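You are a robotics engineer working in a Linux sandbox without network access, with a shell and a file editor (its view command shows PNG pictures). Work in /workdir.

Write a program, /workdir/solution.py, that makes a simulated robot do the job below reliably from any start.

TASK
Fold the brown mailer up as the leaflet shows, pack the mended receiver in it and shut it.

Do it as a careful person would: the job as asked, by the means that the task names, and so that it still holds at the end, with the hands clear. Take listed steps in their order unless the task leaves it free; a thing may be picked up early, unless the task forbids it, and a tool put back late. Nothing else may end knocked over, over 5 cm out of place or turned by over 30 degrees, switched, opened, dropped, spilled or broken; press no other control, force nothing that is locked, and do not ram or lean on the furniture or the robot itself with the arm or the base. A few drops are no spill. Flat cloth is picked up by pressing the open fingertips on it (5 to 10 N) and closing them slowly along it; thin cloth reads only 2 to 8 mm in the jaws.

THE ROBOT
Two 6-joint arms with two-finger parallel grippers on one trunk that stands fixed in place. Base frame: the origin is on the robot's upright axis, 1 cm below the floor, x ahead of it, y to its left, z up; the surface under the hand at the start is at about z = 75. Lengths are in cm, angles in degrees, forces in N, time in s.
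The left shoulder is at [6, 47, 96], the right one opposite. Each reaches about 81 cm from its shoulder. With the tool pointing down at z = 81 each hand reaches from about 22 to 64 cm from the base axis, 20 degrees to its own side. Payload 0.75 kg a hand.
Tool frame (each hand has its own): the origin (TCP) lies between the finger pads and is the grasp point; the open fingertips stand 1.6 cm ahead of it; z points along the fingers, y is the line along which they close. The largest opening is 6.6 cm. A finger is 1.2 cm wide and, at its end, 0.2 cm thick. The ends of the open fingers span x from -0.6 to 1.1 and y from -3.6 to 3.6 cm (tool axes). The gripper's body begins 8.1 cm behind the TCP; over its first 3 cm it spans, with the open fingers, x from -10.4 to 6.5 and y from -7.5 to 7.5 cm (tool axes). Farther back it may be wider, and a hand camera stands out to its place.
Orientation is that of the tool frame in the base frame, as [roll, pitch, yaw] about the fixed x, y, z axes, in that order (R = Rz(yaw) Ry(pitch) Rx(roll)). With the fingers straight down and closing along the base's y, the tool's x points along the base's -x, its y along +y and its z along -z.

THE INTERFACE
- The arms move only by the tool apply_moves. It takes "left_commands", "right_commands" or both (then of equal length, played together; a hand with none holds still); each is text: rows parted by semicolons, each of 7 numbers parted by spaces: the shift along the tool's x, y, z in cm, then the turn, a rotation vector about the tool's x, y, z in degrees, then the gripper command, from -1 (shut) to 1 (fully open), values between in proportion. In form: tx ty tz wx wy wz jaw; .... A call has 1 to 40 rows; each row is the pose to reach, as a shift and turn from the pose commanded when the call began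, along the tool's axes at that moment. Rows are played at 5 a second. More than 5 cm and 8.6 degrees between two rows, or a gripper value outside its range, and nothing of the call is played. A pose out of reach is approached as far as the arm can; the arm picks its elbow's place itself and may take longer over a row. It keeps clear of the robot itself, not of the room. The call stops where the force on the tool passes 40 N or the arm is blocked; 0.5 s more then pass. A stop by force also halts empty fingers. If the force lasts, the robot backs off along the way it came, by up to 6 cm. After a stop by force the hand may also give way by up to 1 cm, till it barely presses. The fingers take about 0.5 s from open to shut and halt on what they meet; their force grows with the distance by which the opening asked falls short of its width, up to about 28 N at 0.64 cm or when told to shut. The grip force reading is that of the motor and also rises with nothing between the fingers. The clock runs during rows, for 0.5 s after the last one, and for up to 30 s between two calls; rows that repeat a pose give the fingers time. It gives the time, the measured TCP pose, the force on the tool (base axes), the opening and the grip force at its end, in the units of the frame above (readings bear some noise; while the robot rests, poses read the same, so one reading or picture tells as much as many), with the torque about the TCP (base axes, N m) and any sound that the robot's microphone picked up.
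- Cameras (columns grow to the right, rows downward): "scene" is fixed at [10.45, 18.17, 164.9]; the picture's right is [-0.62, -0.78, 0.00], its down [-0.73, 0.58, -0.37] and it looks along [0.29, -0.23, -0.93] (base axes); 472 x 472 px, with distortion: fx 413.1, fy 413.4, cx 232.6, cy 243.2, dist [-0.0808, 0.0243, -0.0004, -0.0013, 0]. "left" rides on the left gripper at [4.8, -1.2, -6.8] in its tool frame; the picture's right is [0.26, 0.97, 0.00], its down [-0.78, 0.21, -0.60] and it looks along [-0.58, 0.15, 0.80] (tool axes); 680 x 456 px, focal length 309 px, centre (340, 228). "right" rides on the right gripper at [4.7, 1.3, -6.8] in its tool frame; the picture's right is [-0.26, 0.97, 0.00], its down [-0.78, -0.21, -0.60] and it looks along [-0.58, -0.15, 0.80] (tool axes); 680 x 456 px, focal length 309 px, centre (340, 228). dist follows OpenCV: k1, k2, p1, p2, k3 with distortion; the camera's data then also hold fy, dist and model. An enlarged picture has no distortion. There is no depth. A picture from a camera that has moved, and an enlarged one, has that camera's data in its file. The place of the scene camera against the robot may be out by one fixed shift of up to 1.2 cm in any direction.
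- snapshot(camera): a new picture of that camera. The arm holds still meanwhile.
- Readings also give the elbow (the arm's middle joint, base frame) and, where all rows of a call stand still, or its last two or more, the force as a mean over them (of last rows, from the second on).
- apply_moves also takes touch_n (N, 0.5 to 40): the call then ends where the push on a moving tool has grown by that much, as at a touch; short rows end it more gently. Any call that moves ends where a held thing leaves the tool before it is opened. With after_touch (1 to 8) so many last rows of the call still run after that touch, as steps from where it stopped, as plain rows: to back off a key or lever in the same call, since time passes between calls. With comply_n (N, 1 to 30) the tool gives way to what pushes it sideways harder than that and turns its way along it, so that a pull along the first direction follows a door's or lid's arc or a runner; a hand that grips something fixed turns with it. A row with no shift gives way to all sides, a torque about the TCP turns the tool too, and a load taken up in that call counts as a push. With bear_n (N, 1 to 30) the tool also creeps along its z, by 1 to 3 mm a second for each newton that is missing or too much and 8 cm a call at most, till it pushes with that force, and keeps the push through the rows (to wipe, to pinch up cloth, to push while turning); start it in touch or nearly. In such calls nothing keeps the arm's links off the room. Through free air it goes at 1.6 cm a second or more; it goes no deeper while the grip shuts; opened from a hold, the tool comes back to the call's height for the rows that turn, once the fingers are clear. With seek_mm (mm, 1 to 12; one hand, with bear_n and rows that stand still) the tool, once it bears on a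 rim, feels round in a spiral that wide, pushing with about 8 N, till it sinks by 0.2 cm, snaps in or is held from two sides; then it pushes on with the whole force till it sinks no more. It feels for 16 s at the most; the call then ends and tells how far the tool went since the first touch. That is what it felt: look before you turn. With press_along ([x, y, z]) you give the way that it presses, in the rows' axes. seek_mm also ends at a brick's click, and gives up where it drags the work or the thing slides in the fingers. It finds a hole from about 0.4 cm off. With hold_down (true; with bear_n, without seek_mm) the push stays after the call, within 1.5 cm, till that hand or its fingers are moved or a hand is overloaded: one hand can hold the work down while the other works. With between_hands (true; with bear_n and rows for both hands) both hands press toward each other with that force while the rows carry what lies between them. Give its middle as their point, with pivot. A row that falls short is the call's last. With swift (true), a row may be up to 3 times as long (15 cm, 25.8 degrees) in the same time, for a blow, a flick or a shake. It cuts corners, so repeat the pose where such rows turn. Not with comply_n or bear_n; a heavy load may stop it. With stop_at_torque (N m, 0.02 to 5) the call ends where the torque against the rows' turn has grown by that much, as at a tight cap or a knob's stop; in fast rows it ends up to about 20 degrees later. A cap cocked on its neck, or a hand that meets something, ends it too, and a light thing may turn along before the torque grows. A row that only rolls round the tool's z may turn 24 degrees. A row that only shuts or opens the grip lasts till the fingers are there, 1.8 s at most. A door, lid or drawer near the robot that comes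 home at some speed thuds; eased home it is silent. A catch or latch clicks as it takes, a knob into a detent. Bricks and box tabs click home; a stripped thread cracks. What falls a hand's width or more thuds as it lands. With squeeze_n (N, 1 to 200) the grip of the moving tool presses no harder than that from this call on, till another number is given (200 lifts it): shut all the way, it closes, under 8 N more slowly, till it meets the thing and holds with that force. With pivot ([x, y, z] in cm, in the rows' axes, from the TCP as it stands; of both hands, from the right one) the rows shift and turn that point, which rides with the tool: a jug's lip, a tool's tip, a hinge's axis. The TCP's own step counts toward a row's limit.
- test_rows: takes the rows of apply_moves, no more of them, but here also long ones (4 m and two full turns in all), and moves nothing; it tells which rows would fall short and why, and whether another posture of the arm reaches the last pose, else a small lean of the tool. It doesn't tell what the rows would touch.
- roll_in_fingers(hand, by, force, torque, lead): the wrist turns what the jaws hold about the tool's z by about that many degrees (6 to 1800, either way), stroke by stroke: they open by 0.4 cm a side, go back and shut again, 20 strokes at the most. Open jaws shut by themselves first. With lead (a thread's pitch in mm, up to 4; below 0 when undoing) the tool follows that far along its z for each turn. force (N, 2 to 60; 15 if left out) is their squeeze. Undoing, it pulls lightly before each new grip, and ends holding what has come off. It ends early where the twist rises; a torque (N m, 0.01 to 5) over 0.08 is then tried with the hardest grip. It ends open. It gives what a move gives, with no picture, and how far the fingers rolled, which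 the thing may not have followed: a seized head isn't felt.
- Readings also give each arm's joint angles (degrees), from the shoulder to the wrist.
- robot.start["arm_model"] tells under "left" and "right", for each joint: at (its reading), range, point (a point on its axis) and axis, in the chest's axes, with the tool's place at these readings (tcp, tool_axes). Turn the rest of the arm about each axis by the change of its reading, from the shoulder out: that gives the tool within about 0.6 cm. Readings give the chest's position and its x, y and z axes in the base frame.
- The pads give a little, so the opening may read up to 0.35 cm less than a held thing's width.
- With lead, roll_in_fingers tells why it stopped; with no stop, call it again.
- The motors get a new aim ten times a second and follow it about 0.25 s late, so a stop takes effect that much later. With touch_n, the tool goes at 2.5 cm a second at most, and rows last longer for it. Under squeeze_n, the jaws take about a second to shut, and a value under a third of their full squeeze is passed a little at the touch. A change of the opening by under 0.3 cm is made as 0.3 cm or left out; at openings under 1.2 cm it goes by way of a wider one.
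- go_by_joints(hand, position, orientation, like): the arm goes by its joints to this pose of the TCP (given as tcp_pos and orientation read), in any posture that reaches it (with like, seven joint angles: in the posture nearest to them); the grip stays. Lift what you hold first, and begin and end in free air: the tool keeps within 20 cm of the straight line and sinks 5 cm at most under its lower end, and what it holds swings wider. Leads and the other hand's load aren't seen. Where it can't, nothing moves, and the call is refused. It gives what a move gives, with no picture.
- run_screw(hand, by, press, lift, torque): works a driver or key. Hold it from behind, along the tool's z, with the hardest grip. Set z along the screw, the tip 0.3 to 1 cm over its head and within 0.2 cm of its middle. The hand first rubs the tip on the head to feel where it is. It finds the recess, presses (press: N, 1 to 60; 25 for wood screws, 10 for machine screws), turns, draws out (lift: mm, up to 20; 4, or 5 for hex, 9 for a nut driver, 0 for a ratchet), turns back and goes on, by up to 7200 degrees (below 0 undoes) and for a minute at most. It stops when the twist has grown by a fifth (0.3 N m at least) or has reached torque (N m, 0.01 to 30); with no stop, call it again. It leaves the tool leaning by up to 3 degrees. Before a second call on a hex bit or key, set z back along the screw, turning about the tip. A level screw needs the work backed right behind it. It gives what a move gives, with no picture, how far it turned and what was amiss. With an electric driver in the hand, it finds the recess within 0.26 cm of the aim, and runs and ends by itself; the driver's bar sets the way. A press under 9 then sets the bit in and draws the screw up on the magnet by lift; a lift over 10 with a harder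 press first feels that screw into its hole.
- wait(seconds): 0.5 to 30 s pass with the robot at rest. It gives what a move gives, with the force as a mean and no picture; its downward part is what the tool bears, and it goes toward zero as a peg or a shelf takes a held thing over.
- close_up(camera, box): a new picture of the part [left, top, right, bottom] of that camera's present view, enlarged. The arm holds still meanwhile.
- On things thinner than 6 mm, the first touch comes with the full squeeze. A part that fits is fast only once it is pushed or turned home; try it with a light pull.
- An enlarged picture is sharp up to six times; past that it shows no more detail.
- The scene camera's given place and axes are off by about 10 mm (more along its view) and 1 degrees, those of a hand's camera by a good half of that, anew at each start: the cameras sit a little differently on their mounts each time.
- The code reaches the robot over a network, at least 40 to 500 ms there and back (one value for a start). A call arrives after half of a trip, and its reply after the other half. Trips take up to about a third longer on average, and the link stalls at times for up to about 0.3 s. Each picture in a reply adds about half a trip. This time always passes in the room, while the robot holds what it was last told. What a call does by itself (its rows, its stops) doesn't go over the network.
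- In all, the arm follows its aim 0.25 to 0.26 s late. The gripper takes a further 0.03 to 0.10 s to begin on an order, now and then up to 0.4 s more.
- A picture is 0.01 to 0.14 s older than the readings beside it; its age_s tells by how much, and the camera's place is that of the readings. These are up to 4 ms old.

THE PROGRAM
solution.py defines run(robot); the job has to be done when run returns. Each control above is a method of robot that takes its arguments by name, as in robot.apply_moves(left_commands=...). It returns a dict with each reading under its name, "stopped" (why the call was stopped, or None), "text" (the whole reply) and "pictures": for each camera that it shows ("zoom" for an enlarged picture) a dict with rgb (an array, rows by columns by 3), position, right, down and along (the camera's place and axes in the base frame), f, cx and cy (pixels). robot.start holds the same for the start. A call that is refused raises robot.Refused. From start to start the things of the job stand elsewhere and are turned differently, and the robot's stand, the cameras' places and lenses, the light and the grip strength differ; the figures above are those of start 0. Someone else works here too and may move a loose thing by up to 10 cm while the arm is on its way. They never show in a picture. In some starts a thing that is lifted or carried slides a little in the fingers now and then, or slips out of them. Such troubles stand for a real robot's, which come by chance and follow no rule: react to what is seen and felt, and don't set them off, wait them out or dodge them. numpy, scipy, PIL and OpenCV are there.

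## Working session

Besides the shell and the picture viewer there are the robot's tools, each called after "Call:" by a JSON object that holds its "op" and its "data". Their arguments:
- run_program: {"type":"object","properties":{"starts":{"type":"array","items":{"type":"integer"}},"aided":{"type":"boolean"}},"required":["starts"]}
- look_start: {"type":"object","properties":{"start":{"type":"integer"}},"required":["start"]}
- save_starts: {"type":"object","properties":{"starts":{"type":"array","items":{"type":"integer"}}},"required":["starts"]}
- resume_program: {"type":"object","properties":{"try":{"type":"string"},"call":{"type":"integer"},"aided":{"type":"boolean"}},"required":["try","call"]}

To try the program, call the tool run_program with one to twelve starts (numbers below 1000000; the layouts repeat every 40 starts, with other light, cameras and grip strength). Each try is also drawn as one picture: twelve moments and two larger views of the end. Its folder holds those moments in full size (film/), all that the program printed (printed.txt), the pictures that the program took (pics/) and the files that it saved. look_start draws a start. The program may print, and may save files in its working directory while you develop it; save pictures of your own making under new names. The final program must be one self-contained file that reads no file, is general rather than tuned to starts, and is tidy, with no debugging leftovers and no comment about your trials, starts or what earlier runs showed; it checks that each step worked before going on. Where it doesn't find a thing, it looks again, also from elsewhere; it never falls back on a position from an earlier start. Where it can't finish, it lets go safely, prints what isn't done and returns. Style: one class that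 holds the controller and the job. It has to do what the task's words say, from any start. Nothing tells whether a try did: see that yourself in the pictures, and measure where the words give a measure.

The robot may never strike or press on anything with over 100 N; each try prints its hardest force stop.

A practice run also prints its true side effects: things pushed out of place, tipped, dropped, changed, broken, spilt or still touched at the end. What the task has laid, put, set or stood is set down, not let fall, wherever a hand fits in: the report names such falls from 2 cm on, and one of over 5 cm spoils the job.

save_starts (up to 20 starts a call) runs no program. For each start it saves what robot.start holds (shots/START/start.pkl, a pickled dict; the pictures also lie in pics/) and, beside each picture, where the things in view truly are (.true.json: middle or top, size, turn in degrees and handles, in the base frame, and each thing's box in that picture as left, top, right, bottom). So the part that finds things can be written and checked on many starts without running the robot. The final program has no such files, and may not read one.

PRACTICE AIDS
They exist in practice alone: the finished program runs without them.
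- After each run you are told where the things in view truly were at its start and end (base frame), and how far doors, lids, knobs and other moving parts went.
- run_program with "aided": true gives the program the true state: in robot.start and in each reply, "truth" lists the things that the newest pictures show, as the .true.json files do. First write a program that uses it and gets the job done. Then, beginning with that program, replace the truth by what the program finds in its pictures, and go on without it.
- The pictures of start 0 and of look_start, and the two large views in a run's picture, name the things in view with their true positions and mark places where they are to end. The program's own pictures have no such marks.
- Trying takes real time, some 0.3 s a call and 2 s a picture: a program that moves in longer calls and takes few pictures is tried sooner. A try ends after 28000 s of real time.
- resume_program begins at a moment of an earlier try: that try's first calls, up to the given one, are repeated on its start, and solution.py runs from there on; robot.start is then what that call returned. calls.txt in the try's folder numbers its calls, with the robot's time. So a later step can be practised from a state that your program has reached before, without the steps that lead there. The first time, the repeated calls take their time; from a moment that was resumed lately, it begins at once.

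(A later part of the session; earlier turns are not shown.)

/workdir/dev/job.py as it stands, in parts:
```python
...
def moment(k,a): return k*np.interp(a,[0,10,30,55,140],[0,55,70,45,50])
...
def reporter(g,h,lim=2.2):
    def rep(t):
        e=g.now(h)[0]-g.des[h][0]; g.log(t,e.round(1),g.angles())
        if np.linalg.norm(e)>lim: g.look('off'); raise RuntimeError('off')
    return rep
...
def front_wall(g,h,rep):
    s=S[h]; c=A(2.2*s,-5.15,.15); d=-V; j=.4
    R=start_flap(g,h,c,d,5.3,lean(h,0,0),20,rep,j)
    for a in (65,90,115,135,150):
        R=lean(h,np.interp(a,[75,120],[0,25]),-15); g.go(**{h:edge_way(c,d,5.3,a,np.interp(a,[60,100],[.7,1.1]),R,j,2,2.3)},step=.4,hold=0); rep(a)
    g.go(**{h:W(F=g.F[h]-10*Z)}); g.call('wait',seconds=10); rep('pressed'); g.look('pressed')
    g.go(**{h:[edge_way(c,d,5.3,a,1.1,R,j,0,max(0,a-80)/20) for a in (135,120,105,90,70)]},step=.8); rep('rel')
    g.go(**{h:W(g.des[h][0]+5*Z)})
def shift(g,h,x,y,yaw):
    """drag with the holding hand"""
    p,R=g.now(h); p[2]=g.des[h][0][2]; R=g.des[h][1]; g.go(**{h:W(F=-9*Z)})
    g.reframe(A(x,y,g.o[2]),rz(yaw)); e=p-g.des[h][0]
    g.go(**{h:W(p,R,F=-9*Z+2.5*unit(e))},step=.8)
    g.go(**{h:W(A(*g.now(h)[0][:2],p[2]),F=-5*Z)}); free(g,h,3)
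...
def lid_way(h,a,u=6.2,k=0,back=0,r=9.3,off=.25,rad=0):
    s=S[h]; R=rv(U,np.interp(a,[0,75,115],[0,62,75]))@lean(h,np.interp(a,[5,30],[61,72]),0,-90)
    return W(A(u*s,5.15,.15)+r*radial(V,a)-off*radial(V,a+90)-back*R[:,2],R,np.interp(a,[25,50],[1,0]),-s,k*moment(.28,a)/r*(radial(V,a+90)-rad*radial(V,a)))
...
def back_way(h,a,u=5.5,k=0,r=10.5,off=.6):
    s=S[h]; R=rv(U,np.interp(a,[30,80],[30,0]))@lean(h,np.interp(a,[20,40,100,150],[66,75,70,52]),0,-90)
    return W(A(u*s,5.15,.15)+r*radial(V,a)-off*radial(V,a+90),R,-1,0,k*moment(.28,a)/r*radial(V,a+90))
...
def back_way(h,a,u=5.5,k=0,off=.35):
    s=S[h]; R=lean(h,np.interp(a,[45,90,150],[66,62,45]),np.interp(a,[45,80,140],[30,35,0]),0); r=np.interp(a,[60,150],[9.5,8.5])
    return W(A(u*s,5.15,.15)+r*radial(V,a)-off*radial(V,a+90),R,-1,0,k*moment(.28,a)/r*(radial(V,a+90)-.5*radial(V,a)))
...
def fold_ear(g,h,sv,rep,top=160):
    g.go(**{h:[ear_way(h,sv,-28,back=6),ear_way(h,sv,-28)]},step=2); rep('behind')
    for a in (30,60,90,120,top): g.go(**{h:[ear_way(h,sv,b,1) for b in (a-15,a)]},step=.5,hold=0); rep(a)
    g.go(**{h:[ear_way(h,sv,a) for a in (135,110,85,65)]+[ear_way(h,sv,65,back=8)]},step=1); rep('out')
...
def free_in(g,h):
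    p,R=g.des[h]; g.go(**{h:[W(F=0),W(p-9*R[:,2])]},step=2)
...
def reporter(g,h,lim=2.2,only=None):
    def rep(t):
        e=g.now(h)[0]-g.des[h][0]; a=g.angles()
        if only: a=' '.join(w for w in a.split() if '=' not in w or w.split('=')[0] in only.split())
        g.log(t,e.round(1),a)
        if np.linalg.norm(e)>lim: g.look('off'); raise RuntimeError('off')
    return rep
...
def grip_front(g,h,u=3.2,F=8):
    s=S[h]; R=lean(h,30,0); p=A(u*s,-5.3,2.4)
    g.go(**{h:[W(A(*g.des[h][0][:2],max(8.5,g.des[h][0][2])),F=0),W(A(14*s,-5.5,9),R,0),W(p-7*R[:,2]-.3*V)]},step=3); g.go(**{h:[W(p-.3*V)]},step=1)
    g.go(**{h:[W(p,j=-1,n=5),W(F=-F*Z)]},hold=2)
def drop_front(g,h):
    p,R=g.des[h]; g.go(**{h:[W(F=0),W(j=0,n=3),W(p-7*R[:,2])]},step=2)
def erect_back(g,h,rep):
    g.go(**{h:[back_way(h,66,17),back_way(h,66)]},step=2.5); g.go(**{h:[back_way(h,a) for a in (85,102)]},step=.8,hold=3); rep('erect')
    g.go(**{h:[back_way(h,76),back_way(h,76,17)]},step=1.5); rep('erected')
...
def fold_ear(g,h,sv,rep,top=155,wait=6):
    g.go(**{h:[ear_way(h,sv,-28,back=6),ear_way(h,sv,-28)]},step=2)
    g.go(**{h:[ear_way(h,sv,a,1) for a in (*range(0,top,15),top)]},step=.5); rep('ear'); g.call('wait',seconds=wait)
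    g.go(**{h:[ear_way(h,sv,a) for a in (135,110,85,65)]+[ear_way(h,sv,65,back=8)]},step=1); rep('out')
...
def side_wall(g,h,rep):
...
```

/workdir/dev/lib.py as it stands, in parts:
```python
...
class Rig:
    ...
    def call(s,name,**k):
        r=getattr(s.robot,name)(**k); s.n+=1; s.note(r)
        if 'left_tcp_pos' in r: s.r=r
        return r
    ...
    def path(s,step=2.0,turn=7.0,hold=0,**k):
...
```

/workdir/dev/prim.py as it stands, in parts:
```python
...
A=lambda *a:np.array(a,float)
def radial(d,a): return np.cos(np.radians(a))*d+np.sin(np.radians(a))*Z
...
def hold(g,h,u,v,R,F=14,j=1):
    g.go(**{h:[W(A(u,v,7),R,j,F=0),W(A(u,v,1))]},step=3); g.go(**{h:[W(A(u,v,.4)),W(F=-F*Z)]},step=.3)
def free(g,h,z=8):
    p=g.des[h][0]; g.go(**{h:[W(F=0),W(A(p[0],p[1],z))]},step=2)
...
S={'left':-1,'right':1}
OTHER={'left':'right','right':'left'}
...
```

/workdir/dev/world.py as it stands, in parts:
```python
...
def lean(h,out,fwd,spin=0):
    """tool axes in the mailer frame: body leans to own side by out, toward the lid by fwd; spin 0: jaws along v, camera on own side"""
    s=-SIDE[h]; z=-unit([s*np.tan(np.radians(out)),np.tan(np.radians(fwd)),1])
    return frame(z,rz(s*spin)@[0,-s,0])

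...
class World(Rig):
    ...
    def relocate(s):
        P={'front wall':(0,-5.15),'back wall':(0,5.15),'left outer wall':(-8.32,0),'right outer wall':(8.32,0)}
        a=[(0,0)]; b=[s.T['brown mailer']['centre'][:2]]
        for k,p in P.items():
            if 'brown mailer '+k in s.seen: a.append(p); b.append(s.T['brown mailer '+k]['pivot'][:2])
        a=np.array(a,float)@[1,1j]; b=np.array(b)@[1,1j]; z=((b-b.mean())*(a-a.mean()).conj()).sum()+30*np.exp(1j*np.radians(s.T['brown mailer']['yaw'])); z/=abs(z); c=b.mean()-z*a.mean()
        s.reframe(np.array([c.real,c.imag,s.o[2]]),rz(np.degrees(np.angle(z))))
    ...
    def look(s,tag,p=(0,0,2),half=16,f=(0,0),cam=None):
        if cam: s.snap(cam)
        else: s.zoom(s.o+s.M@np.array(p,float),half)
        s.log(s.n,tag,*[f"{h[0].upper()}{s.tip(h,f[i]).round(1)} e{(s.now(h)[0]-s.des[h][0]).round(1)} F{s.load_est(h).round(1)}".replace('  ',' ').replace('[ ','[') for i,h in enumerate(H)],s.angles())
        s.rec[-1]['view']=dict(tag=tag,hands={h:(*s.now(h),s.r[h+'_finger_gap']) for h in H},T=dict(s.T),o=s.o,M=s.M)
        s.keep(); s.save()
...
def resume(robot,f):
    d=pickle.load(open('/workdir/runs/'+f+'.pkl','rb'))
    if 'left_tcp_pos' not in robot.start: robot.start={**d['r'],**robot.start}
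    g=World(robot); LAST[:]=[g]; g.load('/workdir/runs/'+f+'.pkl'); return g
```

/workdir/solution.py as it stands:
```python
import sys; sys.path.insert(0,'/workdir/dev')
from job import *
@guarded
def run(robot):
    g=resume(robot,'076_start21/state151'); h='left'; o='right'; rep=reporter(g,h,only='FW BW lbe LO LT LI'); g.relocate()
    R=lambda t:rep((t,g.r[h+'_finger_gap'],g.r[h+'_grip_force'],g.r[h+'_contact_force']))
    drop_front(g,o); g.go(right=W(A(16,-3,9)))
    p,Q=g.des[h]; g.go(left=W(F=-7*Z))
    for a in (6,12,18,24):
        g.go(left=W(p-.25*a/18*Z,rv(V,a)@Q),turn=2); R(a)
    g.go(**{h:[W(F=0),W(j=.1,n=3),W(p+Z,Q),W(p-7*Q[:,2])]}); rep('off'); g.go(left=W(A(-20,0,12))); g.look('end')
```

Call:
{"op": "resume_program", "data": {"try": "076_start21", "call": 151, "aided": true}}

```text
start 21: the program ran to its end; ended at 372 s after 7 calls; force stops 0; side effects: post box left side is still touched; post box left inner is still touched; post box flap is still touched; picture: runs/079_start21/film.png
truly, at the start (base frame, cm): brown mailer middle [37.2, 6.4, 74.3], turned -95.0 degrees; mended receiver middle [53.9, -18.9, 75.3], turned -1.0 degrees; brown mailer inside top [37.6, 6.4, 74.4], turned -95.0 degrees; brown mailer left front ear middle [30.4, 17.2, 74.3], turned to -0.0 degrees (shut 90.0, open 0.0); brown mailer left outer wall middle [38.1, 17.4, 74.3], turned to -0.0 degrees (shut 90.0, open 0.0); brown mailer front wall middle [29.4, 7.1, 74.3], turned to 0.0 degrees (shut 90.0, open 0.0); brown mailer left wall top middle [38.4, 20.3, 74.3], turned to -0.0 degrees (shut 90.0, open 0.0); brown mailer left inner wall middle [38.6, 23.2, 74.3], turned to -0.0 degrees (shut 90.0, open 0.0); brown mailer left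 back ear middle [45.7, 15.9, 74.3], turned to 0.0 degrees (shut 90.0, open 0.0); brown mailer back wall middle [45.0, 5.7, 74.3], turned to -0.0 degrees (shut 90.0, open 0.0); brown mailer right front ear middle [28.7, -3.1, 74.3], turned to -0.0 degrees (shut 90.0, open 0.0); brown mailer right outer wall middle [36.3, -4.6, 74.3], turned to -0.0 degrees (shut 90.0, open 0.0); brown mailer right inner wall middle [35.8, -10.4, 74.3], turned to -0.0 degrees (shut 90.0, open 0.0); brown mailer right wall top middle [36.0, -7.5, 74.3], turned to -0.0 degrees (shut 90.0, open 0.0); brown mailer left lid wing middle [53.4, 14.2, 74.3], turned to 0.0 degrees (shut 90.0, open 0.0); brown mailer right back ear middle [44.0, -4.4, 74.3], turned to 0.0 degrees (shut 90.0, open 0.0)
truly, at the end (base frame, cm): brown mailer middle [39.9, 1.2, 74.9], turned -96.0 degrees; mended receiver middle [53.9, -18.9, 75.3], turned -1.0 degrees; brown mailer inside top [40.3, 1.2, 75.1], turned -96.0 degrees; brown mailer left inner wall middle [40.7, 8.6, 78.4], turned to 112.6 degrees (shut 90.0, open 0.0); brown mailer left outer wall middle [40.8, 9.3, 78.2], turned to 90.4 degrees (shut 90.0, open 0.0); brown mailer left wall top middle [40.8, 8.7, 80.9], turned to 67.3 degrees (shut 90.0, open 0.0); brown mailer left front ear middle [37.9, 9.3, 78.0], turned to 89.8 degrees (shut 90.0, open 0.0); brown mailer left back ear middle [43.8, 8.6, 78.1], turned to 89.8 degrees (shut 90.0, open 0.0); brown mailer front wall middle [34.8, 1.6, 77.5], turned to 89.8 degrees (shut 90.0, open 0.0); brown mailer left lid wing middle [45.8, 8.9, 85.9], turned to 18.4 degrees (shut 90.0, open 0.0); brown mailer back wall middle [45.2, 0.4, 77.6], turned to 86.5 degrees (shut 90.0, open 0.0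); brown mailer right front ear middle [33.6, -8.5, 76.7], turned to -1.1 degrees (shut 90.0, open 0.0); brown mailer right inner wall middle [38.0, -15.5, 74.3], turned to 0.3 degrees (shut 90.0, open 0.0); brown mailer right lid wing middle [44.4, -9.2, 84.6], turned to 0.1 degrees (shut 90.0, open 0.0); brown mailer right wall top middle [38.3, -12.7, 74.3], turned to 1.2 degrees (shut 90.0, open 0.0); brown mailer right outer wall middle [38.7, -9.7, 74.3], turned to 3.2 degrees (shut 90.0, open 0.0)
truly, parts that move: brown mailer left front ear turns from 90 (shut) to 0 (open) degrees: -0 at the start, -0 to 89.8 on the way, 89.8 at the end; brown mailer left outer wall turns from 90 (shut) to 0 (open) degrees: -0 at the start, -0 to 90.4 on the way, 90.4 at the end; brown mailer front wall turns from 90 (shut) to 0 (open) degrees: 0 at the start, 0 to 89.8 on the way, 89.8 at the end; brown mailer left wall top turns from 90 (shut) to 0 (open) degrees: -0 at the start, -0 to 67.3 on the way, 67.3 at the end; brown mailer left inner wall turns from 90 (shut) to 0 (open) degrees: -0 at the start, -0 to 114.5 on the way, 112.6 at the end; brown mailer left back ear turns from 90 (shut) to 0 (open) degrees: 0 at the start, 0 to 89.8 on the way, 89.8 at the end; brown mailer back wall turns from 90 (shut) to 0 (open) degrees: -0 at the start, -0 to 86.5 on the way, 86.5 at the end; brown mailer right front ear turns from 90 (shut) to 0 (open) degrees: -0 at the start, -1.1 to -0 on the way, -1.1 at the end
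ABORT RuntimeError('off') ['run:110', 'run:10', '<lambda>:6', 'rep:151']
```

```bash
cd /workdir; N=1 ./show 2 680
```

```text
runs/079_start21
(6, 1.05, 23.2, [-0.3, 7.1, 14.2]) [0.2 1.2 0.8] FW=90 BW=86 LO=90 LT=67 LI=113 | [39.6, 1.4, 74.5] -95.0 t2
(12, 1.25, 22.7, [-2.3, 10.1, 18.2]) [0.4 1.6 1.6] FW=90 BW=86 LO=90 LT=67 LI=113 | [39.9, 1.2, 74.9] -96.0 t4
158 off L[-7.7 -0.1 3.7] e[0.4 1.6 1.6] F[-2.4 -5.5 15.1] R[16.1 -3.3 9. ] e[0.1 -0.3 0. ] F[1. -0.5 -3.1] FW=90 BW=86 lfe=90 LO=90 LT=67 LI=113 RO=3 LID=2 lw=18 | [39.9, 1.2, 74.9] -96.0 t4
ABORT RuntimeError('off') ['run:110', 'run:10', '<lambda>:6', 'rep:151']
```

```bash
cd /workdir; cat runs/060_start21/solution.py runs/063_start21/solution.py; grep -l crack_wing runs/*/solution.py; cat runs/059_start21/solution.py; cat runs/063_start21/log.txt | cut -c1-200
```

```text
import sys; sys.path.insert(0,'/workdir/dev')
from job import *
@guarded
def run(robot):
    g=resume(robot,'059_start21/state16'); h='left'; o='right'; rep=reporter(g,h); g.snap('left'); g.relocate()
    crack_wing(g,h,rep); free(g,o,3)
    hold(g,o,1,-1,rz(-20)@lean('right',30,0),15,1)
    lift_by_wing(g,h,rep); g.go(left=W(A(-19,0,10)))
    shift(g,o,40,1,-90); g.look('A'); g.relocate()
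    hold(g,o,3,2.9,lean('right',42,0),16,-.25)
    front_wall(g,h,lambda t:0)
    g.go(left=W(A(-19,0,10))); free(g,o); hold(g,o,15,0,lean('right',35,0),15); g.look('FW'); g.relocate()
    set_lid_wall(g,h,rep); g.look('BW B'); g.relocate()
import sys; sys.path.insert(0,'/workdir/dev')
from job import *
@guarded
def run(robot):
    g=resume(robot,'060_start21/state66'); h='left'; o='right'; rep=reporter(g,h); g.snap('left'); g.relocate()
    set_lid_wall(g,h,rep); g.look('BW B'); g.relocate()
runs/059_start21/solution.py
runs/060_start21/solution.py
import sys; sys.path.insert(0,'/workdir/dev')
from job import *
@guarded
def run(robot):
    g=resume(robot,'020_start21/state10'); h='left'; o='right'; rep=reporter(g,h)
    g.go(left=W(A(-20,0,14))); g.look('start'); g.relocate()
    hold(g,o,4,15.5,rz(-15)@lean('right',35,0),15,1); g.look('held'); g.relocate()
    crack_wing(g,h,rep); free(g,o,3)
    hold(g,o,1,-1,rz(-20)@lean('right',30,0),15,1)
    lift_by_wing(g,h,rep); g.go(left=W(A(-19,0,10)))
    shift(g,o,40,1,-90); g.look('A'); g.relocate()
    hold(g,o,3,2.9,lean('right',42,0),16,-.25)
    front_wall(g,h,rep)
    g.go(left=W(A(-19,0,10))); free(g,o); hold(g,o,15,0,lean('right',35,0),15); g.look('FW'); g.relocate()
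    set_wall(g,h,1,rep); press_wall(g,h,1,rep,10); g.look('BW B'); g.relocate()
  clearance 68 -0.6 left dummy/leaflet
  clearance 69 -0.5 left dummy/leaflet
in [-0.1  0.1  0.1] BW=33 lw=25 | [39.7, 1.5, 74.3] -93.0 t0
one [-0.2  0.3 -0.1] BW=107 LID=4 lw=25 | [39.3, 1.6, 74.3] -91.0 t0
  clearance 71 -1.3 left rail/leaflet
behind [-0.2  0.2  0. ] FW=83 BW=50 lw=26 | [39.3, 1.6, 74.3] -91.0 t0
70 [-0.1  0.  -0. ] BW=69 RO=2 lw=26 | [39.3, 1.6, 74.7] -91.0 t2
100 [-0.1 -0.1  0. ] BW=96 RO=2 LID=3 lw=26 | [39.3, 1.6, 74.5] -91.0 t1
130 [-0.1 -0.   0.1] BW=126 LID=3 lw=26 | [39.2, 1.7, 74.3] -91.0 t0
145 [-0.1  0.4  0.5] FW=83 BW=137 lbe=-2 rbe=-2 LID=7 lw=26 | [39.2, 1.7, 74.3] -91.0 t0
158 [-0.1  1.3  1. ] FW=81 BW=141 lbe=-7 rbe=-7 LID=15 lw=20 | [39.2, 1.7, 74.3] -91.0 t0
79 pressed L[-5.7 -1.6 4.3] e[-0.2 1.  0.6] F[-6. -7. -9.4] R[15.2 0.1 0.7] e[0.1 0.3 0.3] F[3.1 -3.1 -15. ] FW=77 BW=147 lbe=-26 rbe=-26 LID=9 lw=15 | [39.2, 1.7, 74.3] -91.0 t0
rel [ 0. -0.  0.] BW=87 lbe=-11 rbe=-11 LID=2 lw=19 | [39.2, 1.7, 74.3] -91.0 t0
82 BW B L[-17.  9.  8.8] e[-0. -0.  0.1] F[0.2 0.2 -0.4] R[15.2 0.  0.7] e[0.1 0.3 0.3] F[2.7 -2.7 -14.9] FW=76 BW=87 lbe=-11 rbe=-11 lw=19 | [39.2, 1.7, 74.3] -91.0 t0
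```

```bash
cd /workdir; cat >> dev/job.py <<'E'
def tilt_front(g,h,a):
    p,R=g.des[h]; Q=rv(U,a); c=A(0,-5.2,.1); return W(c+Q@(p-c),Q@R)
def under_lid(g,h,rep):
    o=OTHER[h]; grip_front(g,o,F=2); home=W(*g.des[o])
    g.go(**{h:[W(A(20*S[h],12,9),lid_way(h,0)['R'],1),lid_way(h,5,13.5)]},step=2.5)
    g.go(**{o:tilt_front(g,o,25)}); rep('tilted'); g.look('tilted')
    g.go(**{h:lid_way(h,5)},step=.8); rep('in')
    g.go(**{o:home}); drop_front(g,o); rep('dropped')
    R=rz(-20*S[o])@lean(o,30,0); p=A(1.5*S[o],-.3,1.5)
    g.go(**{o:[W(p-7*R[:,2],R,-.25),W(p)]},step=2); g.go(**{o:[W(p-1.1*Z),W(F=-14*Z)]},step=.4); rep('held')
    for a in (20,35,50,65,77): g.go(**{h:lid_way(h,a,k=1)},step=.8,hold=0); rep(a)
    g.go(**{h:[lid_way(h,a) for a in (65,45,25)]}); rep('down')
    free_in(g,o); hold(g,o,15*S[o],0,lean(o,35,0),15)
def set_lid_wall(g,h,rep,wait=30):
    g.go(**{h:[lid_way(h,a,k=min(1,(a-35)/45),rad=.5) for a in (40,55,70,85,100,112)]},step=.8); rep('one')
    g.go(**{h:[lid_way(h,a) for a in (90,70,45)]+[lid_way(h,45,15),back_way(h,40,15),back_way(h,40)]},step=1.5); rep('behind')
    g.go(**{h:[back_way(h,b,k=np.clip((b-55)/55,0,1)) for b in (55,70,85,100,115,130,145,158)]},step=.8); rep('over')
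    g.call('wait',seconds=wait); rep('pressed')
    g.go(**{h:[back_way(h,a,k=max(0,a-80)/55) for a in (135,120,105,90,68)]},step=1.2); rep('rel')
    g.go(**{h:back_way(h,68,17)})
E
cat > solution.py <<'E'
import sys; sys.path.insert(0,'/workdir/dev')
from job import *
@guarded
def run(robot):
    g=resume(robot,'020_start21/state10'); h='left'; o='right'; rep=reporter(g,h)
    g.go(left=W(A(-20,0,14))); g.look('start'); g.relocate()
    hold(g,o,1,0,lean('right',25,0),10,1); shift(g,o,38.5,0,-90); g.look('A'); g.relocate()
    hold(g,o,3,2.9,lean('right',42,0),16,-.25)
    front_wall(g,h,lambda t:t in('first','second','pressed') and rep(t))
    g.go(left=W(A(-19,0,10))); free(g,o); g.look('FW'); g.relocate()
    under_lid(g,h,rep); g.look('side'); g.relocate()
    set_lid_wall(g,h,rep); g.look('BW B'); g.relocate()
E
```

```text
(no output)
```

Call:
{"op": "resume_program", "data": {"try": "020_start21", "call": 10, "aided": true}}

```text
start 21: the program ran to its end; ended at 105 s after 35 calls; force stops 0; side effects: post box front is still touched; picture: runs/080_start21/film.png
truly, at the start (base frame, cm): brown mailer middle [37.2, 6.4, 74.3], turned -95.0 degrees; mended receiver middle [53.9, -18.9, 75.3], turned -1.0 degrees; brown mailer inside top [37.6, 6.4, 74.4], turned -95.0 degrees; brown mailer left front ear middle [30.4, 17.2, 74.3], turned to -0.0 degrees (shut 90.0, open 0.0); brown mailer left outer wall middle [38.1, 17.4, 74.3], turned to -0.0 degrees (shut 90.0, open 0.0); brown mailer front wall middle [29.4, 7.1, 74.3], turned to 0.0 degrees (shut 90.0, open 0.0); brown mailer left wall top middle [38.4, 20.3, 74.3], turned to -0.0 degrees (shut 90.0, open 0.0); brown mailer left inner wall middle [38.6, 23.2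, 74.3], turned to -0.0 degrees (shut 90.0, open 0.0); brown mailer left back ear middle [45.7, 15.9, 74.3], turned to 0.0 degrees (shut 90.0, open 0.0); brown mailer back wall middle [45.0, 5.7, 74.3], turned to -0.0 degrees (shut 90.0, open 0.0); brown mailer right front ear middle [28.7, -3.1, 74.3], turned to -0.0 degrees (shut 90.0, open 0.0); brown mailer right outer wall middle [36.3, -4.6, 74.3], turned to -0.0 degrees (shut 90.0, open 0.0); brown mailer right inner wall middle [35.8, -10.4, 74.3], turned to -0.0 degrees (shut 90.0, open 0.0); brown mailer right wall top middle [36.0, -7.5, 74.3], turned to -0.0 degrees (shut 90.0, open 0.0); brown mailer left lid wing middle [53.4, 14.2, 74.3], turned to 0.0 degrees (shut 90.0, open 0.0); brown mailer right back ear middle [44.0, -4.4, 74.3], turned to 0.0 degrees (shut 90.0, open 0.0)
truly, at the end (base frame, cm): brown mailer middle [37.4, 0.8, 74.3], turned -90.0 degrees; mended receiver middle [53.9, -18.9, 75.3], turned -1.0 degrees; brown mailer inside top [37.8, 0.8, 74.4], turned -90.0 degrees; brown mailer front wall middle [31.4, 0.8, 76.7], turned to 70.5 degrees (shut 90.0, open 0.0); brown mailer left lid wing middle [52.9, 10.0, 74.3], turned to 0.0 degrees (shut 90.0, open 0.0); brown mailer right front ear middle [31.0, -9.4, 76.5], turned to -13.4 degrees (shut 90.0, open 0.0); brown mailer left back ear middle [45.0, 11.1, 74.3], turned to 0.0 degrees (shut 90.0, open 0.0); brown mailer right outer wall middle [37.5, -10.2, 74.3], turned to 0.1 degrees (shut 90.0, open 0.0); brown mailer right wall top middle [37.5, -13.1, 74.3], turned to 0.6 degrees (shut 90.0, open 0.0); brown mailer left front ear middle [30.9, 11.0, 76.5], turned to -13.4 degrees (shut 90.0, open 0.0); brown mailer lid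 middle [52.9, 0.9, 74.3], turned to 0.0 degrees (shut 90.0, open 0.0); brown mailer right inner wall middle [37.5, -16.0, 74.3], turned to -0.0 degrees (shut 90.0, open 0.0); brown mailer back wall middle [45.2, 0.9, 74.3], turned to -0.0 degrees (shut 90.0, open 0.0); brown mailer left wall top middle [37.3, 14.8, 74.3], turned to 0.3 degrees (shut 90.0, open 0.0); brown mailer left outer wall middle [37.4, 11.8, 74.3], turned to 0.0 degrees (shut 90.0, open 0.0); brown mailer right back ear middle [45.1, -9.3, 74.3], turned to 0.1 degrees (shut 90.0, open 0.0)
truly, parts that move: brown mailer left front ear turns from 90 (shut) to 0 (open) degrees: -0 at the start, -27.9 to -0 on the way, -13.4 at the end; brown mailer left outer wall turns from 90 (shut) to 0 (open) degrees: -0 at the start, -0 to -0 on the way, 0 at the end; brown mailer front wall turns from 90 (shut) to 0 (open) degrees: 0 at the start, 0 to 146.7 on the way, 70.5 at the end; brown mailer left wall top turns from 90 (shut) to 0 (open) degrees: -0 at the start, -0 to 0.3 on the way, 0.3 at the end; brown mailer left inner wall turns from 90 (shut) to 0 (open) degrees: -0 at the start, -0 to -0 on the way, -0 at the end; brown mailer left back ear turns from 90 (shut) to 0 (open) degrees: 0 at the start, 0 to 0 on the way, 0 at the end; brown mailer back wall turns from 90 (shut) to 0 (open) degrees: -0 at the start, -0 to -0 on the way, -0 at the end; brown mailer right front ear turns from 90 (shut) to 0 (open) degrees: -0 at the start, -27.9 to -0 on the way, -13.4 at the end
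ABORT RuntimeError('short') ['run:110', 'run:11', 'under_lid:233', 'go:91', 'play:57']
```

```bash
cd /workdir; N=4 ./show 4 400
```

```text
runs/080_start21
13 start L[-20.1 -0.1 13.8] e[-0.1 -0.1 -0.2] F[-1.1 -1.2 -2.8] R[11.8 -0.1 7.4] e[-0.1 -0. 0.1] F[0.8 -0.4 1.3] | [35.8, 0.7, 74.3] -90.0 t0
20 A L[-20.1 -3.6 13.8] e[-0.1 -0.1 -0.2] F[-1. -1.2 -2.9] R[0.5 -1. 2.7] e[0.1 -0.3 -0.3] F[-1.3 1.1 1.8] | [37.6, 0.9, 74.3] -89.0 t0
first [-0.2 0.1 -0.2] FW=27 | [37.6, 0.9, 74.3] -89.0 t0
second [-0. 0.4 0.2] FW=51 | [37.6, 0.9, 74.3] -90.0 t0
pressed [-0.1 -1.1 -0.3] FW=147 lfe=-28 rfe=-28 | [37.6, 0.9, 74.3] -90.0 t0
35 pressed L[-2.5 -0.5 2.5] e[-0.1 -1.1 -0.3] F[6.2 5. -21.4] R[2.9 3. 0.6] e[-0.1 0.1 0.2] F[3.9 -2.4 -16. ] FW=147 lfe=-28 rfe=-28 | [37.6, 0.9, 74.3] -90.0 t0
40 FW L[-18.9 -0. 10.1] e[0.1 -0. 0.1] F[2.7 3.3 -11.2] R[3. 2.9 8.1] e[-0. -0. 0.1] F[-0.6 0.4 -2. ] FW=87 lfe=-13 rfe=-13 | [37.6, 0.9, 74.3] -90.0 t0
 clearance 44 -0.4 left dummy/leaflet
 clearance 45 -0.4 left dummy/leaflet
 wrist right [3.2 -5.88 2.25] [57.44 32.9 108.67 41.34 7.92 -77.87]
 !! 45 ["right hand out of reach, approached as far as the arm can: row 5 (row 5: the arm can't take that pose from this posture; short by 1.3 cm and 6.0 degrees)"]
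ABORT RuntimeError('short') ['run:110', 'run:11', 'under_lid:233', 'go:91', 'play:57']
```

```bash
cd /workdir; cat >> dev/job.py <<'E'
def lid_way(h,a,u=6.2,k=0,back=0,r=9.3,off=.25,rad=0):
    s=S[h]; R=rv(U,np.interp(a,[0,75,115],[0,62,75]))@rz(-s*np.interp(a,[25,60],[8,0]))@lean(h,np.interp(a,[5,30],[61,72]),0,-90)
    return W(A(u*s,5.15,.15)+r*radial(V,a)-off*radial(V,a+90)-back*R[:,2],R,np.interp(a,[25,50],[1,0]),-s,k*moment(.28,a)/r*(radial(V,a+90)-rad*radial(V,a)))
def grip_front(g,h,u=3.2,F=8,out=30):
    s=S[h]; R=lean(h,out,0); p=A(u*s,-5.3,2.4)
    g.go(**{h:[W(A(*g.des[h][0][:2],max(8.5,g.des[h][0][2])),F=0),W(A(14*s,-5.5,9),R,0),W(p-7*R[:,2]-.3*V)]},step=3); g.go(**{h:[W(p-.3*V)]},step=1)
    g.go(**{h:[W(p,j=-1,n=5),W(F=-F*Z)]},hold=2)
E
sed -i 's/o=OTHER\[h\]; grip_front(g,o,F=2)/o=OTHER[h]; grip_front(g,o,F=2,out=6)/' dev/job.py
cat > solution.py <<'E'
import sys; sys.path.insert(0,'/workdir/dev')
from job import *
@guarded
def run(robot):
    g=resume(robot,'080_start21/state40'); h='left'; o='right'; rep=reporter(g,h); g.relocate()
    under_lid(g,h,rep); g.look('side'); g.relocate()
    set_lid_wall(g,h,rep); g.look('BW B'); g.relocate()
    rep=reporter(g,h,only='FW BW lfe lbe LO LT LI')
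    grip_front(g,o); g.look('held'); g.relocate()
    fold_ear(g,h,1,rep,150,3); fold_ear(g,h,-1,rep,145,3); erect_back(g,h,rep); g.look('ears'); g.relocate()
    side_wall(g,h,rep); g.go(left=W(A(-20,0,12))); g.look('done')
E
```

```text
(no output)
```

Call:
{"op": "resume_program", "data": {"try": "080_start21", "call": 40, "aided": true}}

```text
start 21: the program ran to its end; ended at 203 s after 33 calls; force stops 0; side effects: post box front is still touched; picture: runs/081_start21/film.png
truly, at the start (base frame, cm): brown mailer middle [37.2, 6.4, 74.3], turned -95.0 degrees; mended receiver middle [53.9, -18.9, 75.3], turned -1.0 degrees; brown mailer inside top [37.6, 6.4, 74.4], turned -95.0 degrees; brown mailer left front ear middle [30.4, 17.2, 74.3], turned to -0.0 degrees (shut 90.0, open 0.0); brown mailer left outer wall middle [38.1, 17.4, 74.3], turned to -0.0 degrees (shut 90.0, open 0.0); brown mailer front wall middle [29.4, 7.1, 74.3], turned to 0.0 degrees (shut 90.0, open 0.0); brown mailer left wall top middle [38.4, 20.3, 74.3], turned to -0.0 degrees (shut 90.0, open 0.0); brown mailer left inner wall middle [38.6, 23.2, 74.3], turned to -0.0 degrees (shut 90.0, open 0.0); brown mailer left back ear middle [45.7, 15.9, 74.3], turned to 0.0 degrees (shut 90.0, open 0.0); brown mailer back wall middle [45.0, 5.7, 74.3], turned to -0.0 degrees (shut 90.0, open 0.0); brown mailer right front ear middle [28.7, -3.1, 74.3], turned to -0.0 degrees (shut 90.0, open 0.0); brown mailer right outer wall middle [36.3, -4.6, 74.3], turned to -0.0 degrees (shut 90.0, open 0.0); brown mailer right inner wall middle [35.8, -10.4, 74.3], turned to -0.0 degrees (shut 90.0, open 0.0); brown mailer right wall top middle [36.0, -7.5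, 74.3], turned to -0.0 degrees (shut 90.0, open 0.0); brown mailer left lid wing middle [53.4, 14.2, 74.3], turned to 0.0 degrees (shut 90.0, open 0.0); brown mailer right back ear middle [44.0, -4.4, 74.3], turned to 0.0 degrees (shut 90.0, open 0.0)
truly, at the end (base frame, cm): brown mailer middle [37.3, 0.7, 74.3], turned -89.0 degrees; mended receiver middle [53.9, -18.9, 75.3], turned -1.0 degrees; brown mailer inside top [37.7, 0.7, 74.4], turned -89.0 degrees; brown mailer front wall middle [32.1, 0.6, 76.9], turned to 89.9 degrees (shut 90.0, open 0.0); brown mailer right front ear middle [31.7, -9.5, 76.8], turned to -13.1 degrees (shut 90.0, open 0.0); brown mailer right outer wall middle [37.4, -10.3, 74.3], turned to 0.1 degrees (shut 90.0, open 0.0); brown mailer right wall top middle [37.5, -13.3, 74.3], turned to -0.2 degrees (shut 90.0, open 0.0); brown mailer left back ear middle [44.8, 11.1, 74.3], turned to 0.1 degrees (shut 90.0, open 0.0); brown mailer left inner wall middle [37.0, 17.6, 74.3], turned to -0.0 degrees (shut 90.0, open 0.0); brown mailer left front ear middle [31.4, 10.8, 76.8], turned to -13.1 degrees (shut 90.0, open 0.0); brown mailer back wall middle [45.1, 0.8, 74.3], turned to 0.0 degrees (shut 90.0, open 0.0); brown mailer left wall top middle [37.0, 14.7, 74.3], turned to 0.3 degrees (shut 90.0, open 0.0); brown mailer left lid wing middle [52.6, 10.1, 74.3], turned to 0.1 degrees (shut 90.0, open 0.0); brown mailer right inner wall middle [37.5, -16.2, 74.3], turned to 0.2 degrees (shut 90.0, open 0.0); brown mailer right back ear middle [45.1, -9.4, 74.3], turned to 0.1 degrees (shut 90.0, open 0.0); brown mailer left outer wall middle [37.1, 11.7, 74.3], turned to 0.1 degrees (shut 90.0, open 0.0)
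truly, parts that move: brown mailer left front ear turns from 90 (shut) to 0 (open) degrees: -0 at the start, -27.9 to -0 on the way, -13.1 at the end; brown mailer left outer wall turns from 90 (shut) to 0 (open) degrees: -0 at the start, -0 to 0.1 on the way, 0.1 at the end; brown mailer front wall turns from 90 (shut) to 0 (open) degrees: 0 at the start, 0 to 146.7 on the way, 89.9 at the end; brown mailer left wall top turns from 90 (shut) to 0 (open) degrees: -0 at the start, -0 to 0.3 on the way, 0.3 at the end; brown mailer left inner wall turns from 90 (shut) to 0 (open) degrees: -0 at the start, -0 to -0 on the way, -0 at the end; brown mailer left back ear turns from 90 (shut) to 0 (open) degrees: 0 at the start, 0 to 0.1 on the way, 0.1 at the end; brown mailer back wall turns from 90 (shut) to 0 (open) degrees: -0 at the start, -0 to -0 on the way, 0 at the end; brown mailer right front ear turns from 90 (shut) to 0 (open) degrees: -0 at the start, -27.9 to -0 on the way, -13.1 at the end
ABORT RuntimeError('clash') ['run:110', 'run:10', 'fold_ear:209', 'go:81']
```

```bash
cd /workdir; N=7 ./show 4 400
```

```text
runs/081_start21
tilted [-0. -0.1 0.1] FW=66 lfe=-13 rfe=-13 | [37.4, 0.8, 74.3] -90.0 t0
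47 tilted L[-11.9 14.3 3.7] e[-0. -0.1 0.1] F[-0.5 -0.7 -1.1] R[3.2 -6.4 2.3] e[-0. -0.1 0.2] F[0.2 0.1 -0.9] FW=66 lfe=-13 rfe=-13 | [37.4, 0.8, 74.3] -90.0 t0
in [0.1 0. 0.2] FW=66 lfe=-13 rfe=-13 | [37.4, 0.8, 74.3] -90.0 t0
dropped [0.1 0. 0.2] FW=87 lfe=-13 rfe=-13 | [37.5, 1.0, 74.3] -89.0 t0
held [0.1 0. 0.2] FW=83 lfe=-13 rfe=-13 | [37.4, 0.9, 74.3] -89.0 t0
20 [0.4 -0.4 0.3] FW=83 lfe=-13 rfe=-13 | [37.4, 0.8, 74.3] -89.0 t0
35 [0.6 -0.6 0.3] FW=83 lfe=-13 rfe=-13 | [37.4, 0.8, 74.3] -89.0 t0
50 [0.4 -0.5 0.4] FW=83 lfe=-13 rfe=-13 | [37.4, 0.8, 74.3] -89.0 t0
65 [0.4 -0.6 0.2] FW=83 lfe=-13 rfe=-13 | [37.4, 0.8, 74.3] -89.0 t0
77 [0.5 -0.7 0.2] FW=83 lfe=-13 rfe=-13 | [37.4, 0.8, 74.3] -89.0 t0
down [-0. -0. 0.1] FW=83 lfe=-13 rfe=-13 | [37.4, 0.8, 74.3] -89.0 t0
62 side L[-5.1 12.7 6.9] e[-0. -0. 0.1] F[-0.7 -0.9 -1.4] R[15.1 0.2 0.7] e[0.1 0.2 0.3] F[4.5 -4.7 -17.1] rfe=-13 | [37.4, 1.0, 74.3] -89.0 t0
one [0.3 -0.5 -0.4] FW=83 lfe=-13 rfe=-13 | [37.4, 1.0, 74.3] -89.0 t0
behind [0. 0.1 -0.1] rfe=-13 | [37.4, 1.0, 74.3] -89.0 t0
over [-0.3 0.1 -0.4] FW=83 lfe=-13 rfe=-13 | [37.4, 1.0, 74.3] -89.0 t0
pressed [-0.3 0. -0.4] FW=83 lfe=-13 rfe=-13 | [37.4, 1.0, 74.3] -89.0 t0
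rel [0.1 -0.1 -0. ] rfe=-13 | [37.4, 1.0, 74.3] -89.0 t0
69 BW B L[-16.9 8.9 8.8] e[0.1 -0.1 0. ] F[-0.3 0.1 -0. ] R[15.2 0.4 0.7] e[0.1 0.3 0.3] F[3.2 -3.3 -13.4] FW=83 rfe=-13 | [37.4, 1.0, 74.3] -89.0 t0
73 held L[-16.9 8.8 8.8] e[0.1 -0.1 0. ] F[0.3 0.7 0. ] R[3.2 -5.4 2.4] e[0. -0.1 -0. ] F[-1. 0.6 -11.7] FW=90 lfe=-13 rfe=-13 | [37.3, 0.7, 74.3] -89.0 t0
 clearance 74 -0.1 left dummy/table
ABORT RuntimeError('clash') ['run:110', 'run:10', 'fold_ear:209', 'go:81']
```

```bash
cd /workdir; cat >> dev/job.py <<'E'
def tilt_front(g,h,a):
    p,R=g.des[h]; Q=rv(-U,14); c=A(0,25.15,0); return W(c+Q@(p-c),Q@R,F=0)
def ear_way(h,sv,a,k=0,back=0):
    s=S[h]; e=lambda a:np.cos(np.radians(a))*s*U-np.sin(np.radians(a))*sv*V; r=np.interp(a,[0,60,120],[3.5,3.4,3.6]); z=np.interp(a,[0,35,90,150],[1.0,1.25,2.0,1.6])
    R=lean(h,50,np.interp(a,[0,45,110],[22,10,-25]) if sv>0 else np.interp(a,[0,60,160],[-25,-8,6]),-95 if sv>0 else -90); off=np.interp(a,[0,50,90,160],[.6,.45,.3,.6])
    return W(A(7.99*s,np.interp(a,[0,40,100,160],[5.2,5.1,5.3,5.4])*sv,z)+r*e(a)-off*e(a+90)-back*R[:,2],R,-1,0,k*moment(.085,a)/r*e(a+90))
E
sed -i 's/o=OTHER\[h\]; grip_front(g,o,F=2,out=6)/o=OTHER[h]; grip_front(g,o,F=2)/; s/for a in (20,35,50,65,77): g.go(\*\*{h:lid_way(h,a,k=1)},step=.8,hold=0); rep(a)/for a in (20,35,50,65,77): g.go(**{h:lid_way(h,a,k=1)},step=.8,hold=0); rep(a); assert ang(g,"BW")>a-18/' dev/job.py
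```

```text
(no output)
```

Call:
{"op": "resume_program", "data": {"try": "080_start21", "call": 40, "aided": true}}

```text
start 21: the program ran to its end; ended at 295 s after 71 calls; force stops 0; side effects: post box front is still touched; picture: runs/082_start21/film.png
truly, at the start (base frame, cm): brown mailer middle [37.2, 6.4, 74.3], turned -95.0 degrees; mended receiver middle [53.9, -18.9, 75.3], turned -1.0 degrees; brown mailer inside top [37.6, 6.4, 74.4], turned -95.0 degrees; brown mailer left front ear middle [30.4, 17.2, 74.3], turned to -0.0 degrees (shut 90.0, open 0.0); brown mailer left outer wall middle [38.1, 17.4, 74.3], turned to -0.0 degrees (shut 90.0, open 0.0); brown mailer front wall middle [29.4, 7.1, 74.3], turned to 0.0 degrees (shut 90.0, open 0.0); brown mailer left wall top middle [38.4, 20.3, 74.3], turned to -0.0 degrees (shut 90.0, open 0.0); brown mailer left inner wall middle [38.6, 23.2, 74.3], turned to -0.0 degrees (shut 90.0, open 0.0); brown mailer left back ear middle [45.7, 15.9, 74.3], turned to 0.0 degrees (shut 90.0, open 0.0); brown mailer back wall middle [45.0, 5.7, 74.3], turned to -0.0 degrees (shut 90.0, open 0.0); brown mailer right front ear middle [28.7, -3.1, 74.3], turned to -0.0 degrees (shut 90.0, open 0.0); brown mailer right outer wall middle [36.3, -4.6, 74.3], turned to -0.0 degrees (shut 90.0, open 0.0); brown mailer right inner wall middle [35.8, -10.4, 74.3], turned to -0.0 degrees (shut 90.0, open 0.0); brown mailer right wall top middle [36.0, -7.5, 74.3], turned to -0.0 degrees (shut 90.0, open 0.0); brown mailer left lid wing middle [53.4, 14.2, 74.3], turned to 0.0 degrees (shut 90.0, open 0.0); brown mailer right back ear middle [44.0, -4.4, 74.3], turned to 0.0 degrees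 (shut 90.0, open 0.0)
truly, at the end (base frame, cm): brown mailer middle [37.9, 0.2, 74.3], turned -92.0 degrees; mended receiver middle [53.9, -18.9, 75.3], turned -1.0 degrees; brown mailer inside top [38.3, 0.2, 74.4], turned -92.0 degrees; brown mailer front wall middle [32.7, 0.4, 76.9], turned to 89.3 degrees (shut 90.0, open 0.0); brown mailer right front ear middle [31.8, -9.7, 76.8], turned to -13.3 degrees (shut 90.0, open 0.0); brown mailer right outer wall middle [37.5, -10.8, 74.3], turned to 0.9 degrees (shut 90.0, open 0.0); brown mailer back wall middle [43.2, 0.0, 76.9], turned to 85.9 degrees (shut 90.0, open 0.0); brown mailer left front ear middle [35.3, 8.3, 76.8], turned to 89.2 degrees (shut 90.0, open 0.0); brown mailer right wall top middle [37.4, -13.8, 74.4], turned to -0.3 degrees (shut 90.0, open 0.0); brown mailer lid middle [43.1, 0.0, 84.5], turned to 7.9 degrees (shut 90.0, open 0.0); brown mailer left wall top middle [38.3, 11.8, 78.7], turned to 57.1 degrees (shut 90.0, open 0.0); brown mailer right back ear middle [43.4, -10.2, 76.7], turned to -13.2 degrees (shut 90.0, open 0.0); brown mailer left lid wing middle [43.2, 9.1, 84.6], turned to 5.6 degrees (shut 90.0, open 0.0); brown mailer left inner wall middle [38.3, 9.7, 80.6], turned to 34.3 degrees (shut 90.0, open 0.0); brown mailer right lid wing middle [42.8, -9.1, 84.6], turned to 0.0 degrees (shut 90.0, open 0.0); brown mailer left back ear middle [41.3, 8.2, 76.9], turned to 86.5 degrees (shut 90.0, open 0.0)
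truly, parts that move: brown mailer left front ear turns from 90 (shut) to 0 (open) degrees: -0 at the start, -13.4 to 155.9 on the way, 89.2 at the end; brown mailer left outer wall turns from 90 (shut) to 0 (open) degrees: -0 at the start, -0 to 90.5 on the way, 50.4 at the end; brown mailer front wall turns from 90 (shut) to 0 (open) degrees: 0 at the start, 0 to 96.4 on the way, 89.3 at the end; brown mailer left wall top turns from 90 (shut) to 0 (open) degrees: -0 at the start, -0 to 98.2 on the way, 57.1 at the end; brown mailer left inner wall turns from 90 (shut) to 0 (open) degrees: -0 at the start, -0 to 62.4 on the way, 34.3 at the end; brown mailer left back ear turns from 90 (shut) to 0 (open) degrees: 0 at the start, -27.8 to 151 on the way, 86.5 at the end; brown mailer back wall turns from 90 (shut) to 0 (open) degrees: -0 at the start, -0 to 141.2 on the way, 85.9 at the end; brown mailer right front ear turns from 90 (shut) to 0 (open) degrees: -0 at the start, -13.4 to -0 on the way, -13.3 at the end
```

```bash
cd /workdir; N=7 ./show 4 400
```

```text
runs/082_start21
tilted [0.1 0. 0.1] FW=89 lfe=-13 rfe=-13 | [38.4, 1.0, 80.4] -90.0 t15
47 tilted L[-11.8 14.5 3.7] e[0.1 0. 0.1] F[0.8 1.2 0.3] R[3.1 -3.8 9.7] e[-0.1 -0. -0. ] F[0.8 -0.2 4. ] FW=89 lfe=-13 rfe=-13 | [38.4, 1.0, 80.4] -90.0 t15
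in [-0.4 0.4 -0.1] FW=90 lfe=-13 rfe=-13 lw=6 | [38.6, 0.8, 80.4] -91.0 t14
dropped [-0.1 0.1 -0.1] FW=87 rfe=-13 lw=2 | [37.9, 0.8, 75.0] -91.0 t6
held [0.1 -0.1 -0.2] FW=81 BW=12 lfe=-13 rfe=-13 LID=2 lw=12 | [37.9, 0.7, 74.3] -92.0 t0
20 [0.2 -0.3 -0.4] FW=81 BW=22 lfe=-13 rfe=-13 LID=3 lw=18 | [37.9, 0.7, 74.3] -92.0 t0
35 [0.3 -0.5 -0.3] FW=81 BW=39 lfe=-13 rfe=-13 LID=3 lw=16 | [37.9, 0.7, 74.3] -92.0 t0
50 [0.2 -0.3 -0.2] FW=81 BW=54 lfe=-13 rfe=-13 LID=3 lw=16 | [37.9, 0.7, 74.3] -92.0 t0
65 [-0. -0.1 -0.2] FW=81 BW=68 lfe=-13 rfe=-13 LID=3 lw=16 | [37.9, 0.7, 74.3] -92.0 t0
77 [-0.1 -0.1 -0.2] FW=81 BW=80 rfe=-13 LID=3 lw=17 | [37.9, 0.7, 74.3] -92.0 t0
down [-0.2 0.2 -0. ] FW=81 BW=35 lfe=-13 rfe=-13 lw=6 | [37.8, 0.6, 74.3] -92.0 t0
62 side L[-5.3 12.9 6.8] e[-0.2 0.2 -0.1] F[-0. -0.5 -0.4] R[15.1 0.2 0.7] e[0.1 0.2 0.3] F[1.4 -2. -16.9] BW=34 rfe=-13 lw=6 | [37.8, 0.8, 74.3] -92.0 t0
one [-0.2 0. -0.4] BW=116 lfe=-13 rfe=-13 LID=2 lw=14 | [37.8, 0.8, 74.8] -92.0 t3
behind [-0.2 0.1 -0.1] BW=57 rfe=-13 lw=6 | [37.9, 0.8, 74.4] -92.0 t1
over [-0.2 1.4 1. ] FW=80 BW=141 lfe=-13 rfe=-13 lbe=-8 rbe=-8 LID=22 lw=3 | [37.9, 0.8, 74.3] -92.0 t0
pressed [-0.2 1. 0.6] FW=72 lfe=-13 rfe=-13 lbe=-28 rbe=-28 LID=14 lw=3 | [37.9, 0.8, 74.3] -92.0 t0
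rel [0. 0. 0.1] BW=89 rfe=-13 lbe=-13 rbe=-13 LID=8 lw=4 | [37.9, 0.8, 74.3] -92.0 t0
69 BW B L[-17. 8.8 8.7] e[-0. -0.2 -0. ] F[0.9 1.5 -0.1] R[15.1 0.8 0.7] e[0.1 0.3 0.3] F[4.3 -4.3 -16. ] FW=71 BW=89 rfe=-13 lbe=-13 rbe=-13 lw=4 | [37.9, 0.8, 74.3] -92.0 t0
73 held L[-17. 8.8 8.7] e[-0.1 -0.2 -0. ] F[0.8 1.2 -0.1] R[3.2 -5.3 2.5] e[-0. -0. 0.1] F[-1.1 0.6 -11.7] FW=90 BW=86 lfe=-13 rfe=-13 lbe=-13 rbe=-13 LID=8 lw=4 | [37.7, 0.6, 74.3] -92.0 t0
ear [-0.1 0.1 0.1] FW=89 BW=78 lfe=-13 lbe=151 | [37.7, 0.6, 74.3] -92.0 t0
out [0.1 -0. 0.1] FW=89 BW=78 lfe=-13 lbe=86 | [37.7, 0.6, 74.3] -92.0 t0
ear [0.3 -0.4 0.1] FW=89 BW=78 lfe=156 lbe=86 | [37.7, 0.6, 74.3] -92.0 t0
out [0. -0.1 -0.1] FW=89 BW=78 lfe=89 lbe=86 | [37.7, 0.6, 74.3] -92.0 t0
erect [-0.2 0.4 0.3] FW=91 BW=93 lfe=89 lbe=86 | [37.7, 0.5, 74.4] -92.0 t2
erected [-0. -0. 0.1] FW=90 BW=89 lfe=89 lbe=86 | [37.7, 0.5, 74.3] -92.0 t0
85 ears L[-17. 7.7 9.2] e[-0. -0. 0.1] F[1. 1.3 0.2] R[3. -5.2 2.4] e[0. -0. 0.] F[0.8 -0.4 0.6] FW=90 BW=89 lfe=89 rfe=-13 lbe=86 rbe=-13 LID=8 lw=6 | [37.7, 0.5, 74.3] -92.0 t0
 clearance 86 0.2 left rail/table
 clearance 87 0.2 left rail/table
 clearance 88 0.1 left rail/table
under [-0.1 0.2 0.3] FW=90 BW=85 lfe=89 lbe=86 LO=11 LT=8 LI=7 | [38.0, 0.0, 74.3] -93.0 t0
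30 [-0.1 0.2 0.4] FW=90 BW=85 lfe=89 lbe=86 LO=19 LT=18 LI=14 | [38.0, 0.0, 74.3] -93.0 t0
45 [-0. 0. 0.2] FW=90 BW=85 lfe=89 lbe=86 LO=36 LT=14 LI=9 | [38.0, 0.0, 74.3] -93.0 t0
60 [0.1 -0.1 0.2] FW=90 BW=85 lfe=89 lbe=86 LO=52 LT=12 LI=7 | [38.0, 0.0, 74.3] -93.0 t1
75 [0.2 -0.2 0.2] FW=90 BW=85 lfe=89 lbe=86 LO=67 LT=11 LI=7 | [38.0, 0.0, 74.3] -93.0 t0
92 [0.3 -0.3 0.1] FW=90 BW=85 lfe=89 lbe=88 LO=83 LT=11 LI=6 | [38.0, 0.0, 74.3] -93.0 t0
120 [0.4 -0.4 0.1] FW=90 BW=85 lfe=90 lbe=90 LO=90 LT=16 LI=10 | [38.0, 0.0, 74.3] -93.0 t0
145 [0.6 -0.3 0.1] FW=90 BW=85 lfe=90 lbe=90 LO=90 LT=38 LI=13 | [38.0, 0.0, 74.3] -93.0 t0
165 [0.3 -0.3 -0.1] FW=90 BW=85 lfe=89 lbe=89 LO=90 LT=60 LI=13 | [38.0, 0.0, 74.3] -93.0 t0
(180, 5.03, 0.6) [0.2 -0.2 -0.1] FW=90 BW=85 lfe=89 lbe=89 LO=88 LT=83 LI=11 | [38.0, 0.1, 74.3] -93.0 t0
(195, 4.55, 0.3) [0.1 -0.1 0.1] FW=90 BW=85 lfe=89 lbe=93 LO=86 LT=92 LI=12 | [38.0, 0.1, 74.3] -93.0 t0
(210, 3.91, 1.2) [0.3 -0. 0.4] FW=90 BW=86 lfe=89 lbe=93 LO=87 LT=89 LI=27 | [38.0, 0.1, 74.3] -93.0 t0
(225, 3.21, 0.8) [0.4 0.1 0.4] FW=90 BW=86 lfe=89 lbe=89 LO=88 LT=98 LI=33 | [38.0, 0.1, 74.3] -93.0 t0
(240, 2.56, 0.6) [0.5 -0. 0.3] FW=90 BW=86 lfe=89 lbe=89 LO=89 LT=98 LI=50 | [38.0, 0.1, 74.3] -93.0 t0
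105 b L[-6.7 -2. 2.8] e[0.5 -0. 0.3] F[2. 2.3 -8.7] R[3.4 -4.9 2.4] e[0.4 0.3 0. ] F[-2.5 0.4 -13.5] FW=90 BW=86 lfe=89 rfe=-13 lbe=89 rbe=-13 LO=89 LT=98 LI=50 LID=8 lw=6 | [38.0, 0.1, 74.3] -93.0 t0
(255, 1.89, 4.9) [0.6 -0. 0.4] FW=90 BW=86 lfe=89 lbe=89 LO=89 LT=98 LI=62 | [38.0, 0.1, 74.3] -93.0 t0
(270, 1.83, 19.6) [1. -0.1 0.5] FW=90 BW=86 lfe=89 lbe=89 LO=89 LT=98 LI=62 | [38.0, 0.1, 74.3] -93.0 t0
(270, 1.83, 19.5) [1. -0.1 0.6] FW=90 BW=86 lfe=89 lbe=89 LO=89 LT=98 LI=62 | [38.0, 0.1, 74.3] -93.0 t0
off [-0. 0. 0.1] FW=89 BW=86 lfe=89 lbe=86 LO=50 LT=57 LI=34 | [37.9, 0.2, 74.3] -92.0 t0
111 done L[-19.9 -0. 12.2] e[0.1 -0. 0.2] F[0.3 0.8 -3.1] R[3.3 -5. 2.4] e[0.4 0.2 -0. ] F[-1.9 0.3 -5.5] FW=89 BW=86 lfe=89 rfe=-13 lbe=86 rbe=-13 LT=57 LI=34 LID=8 lw=6 | [37.9, 0.2, 74.3] -92.0 t0
```

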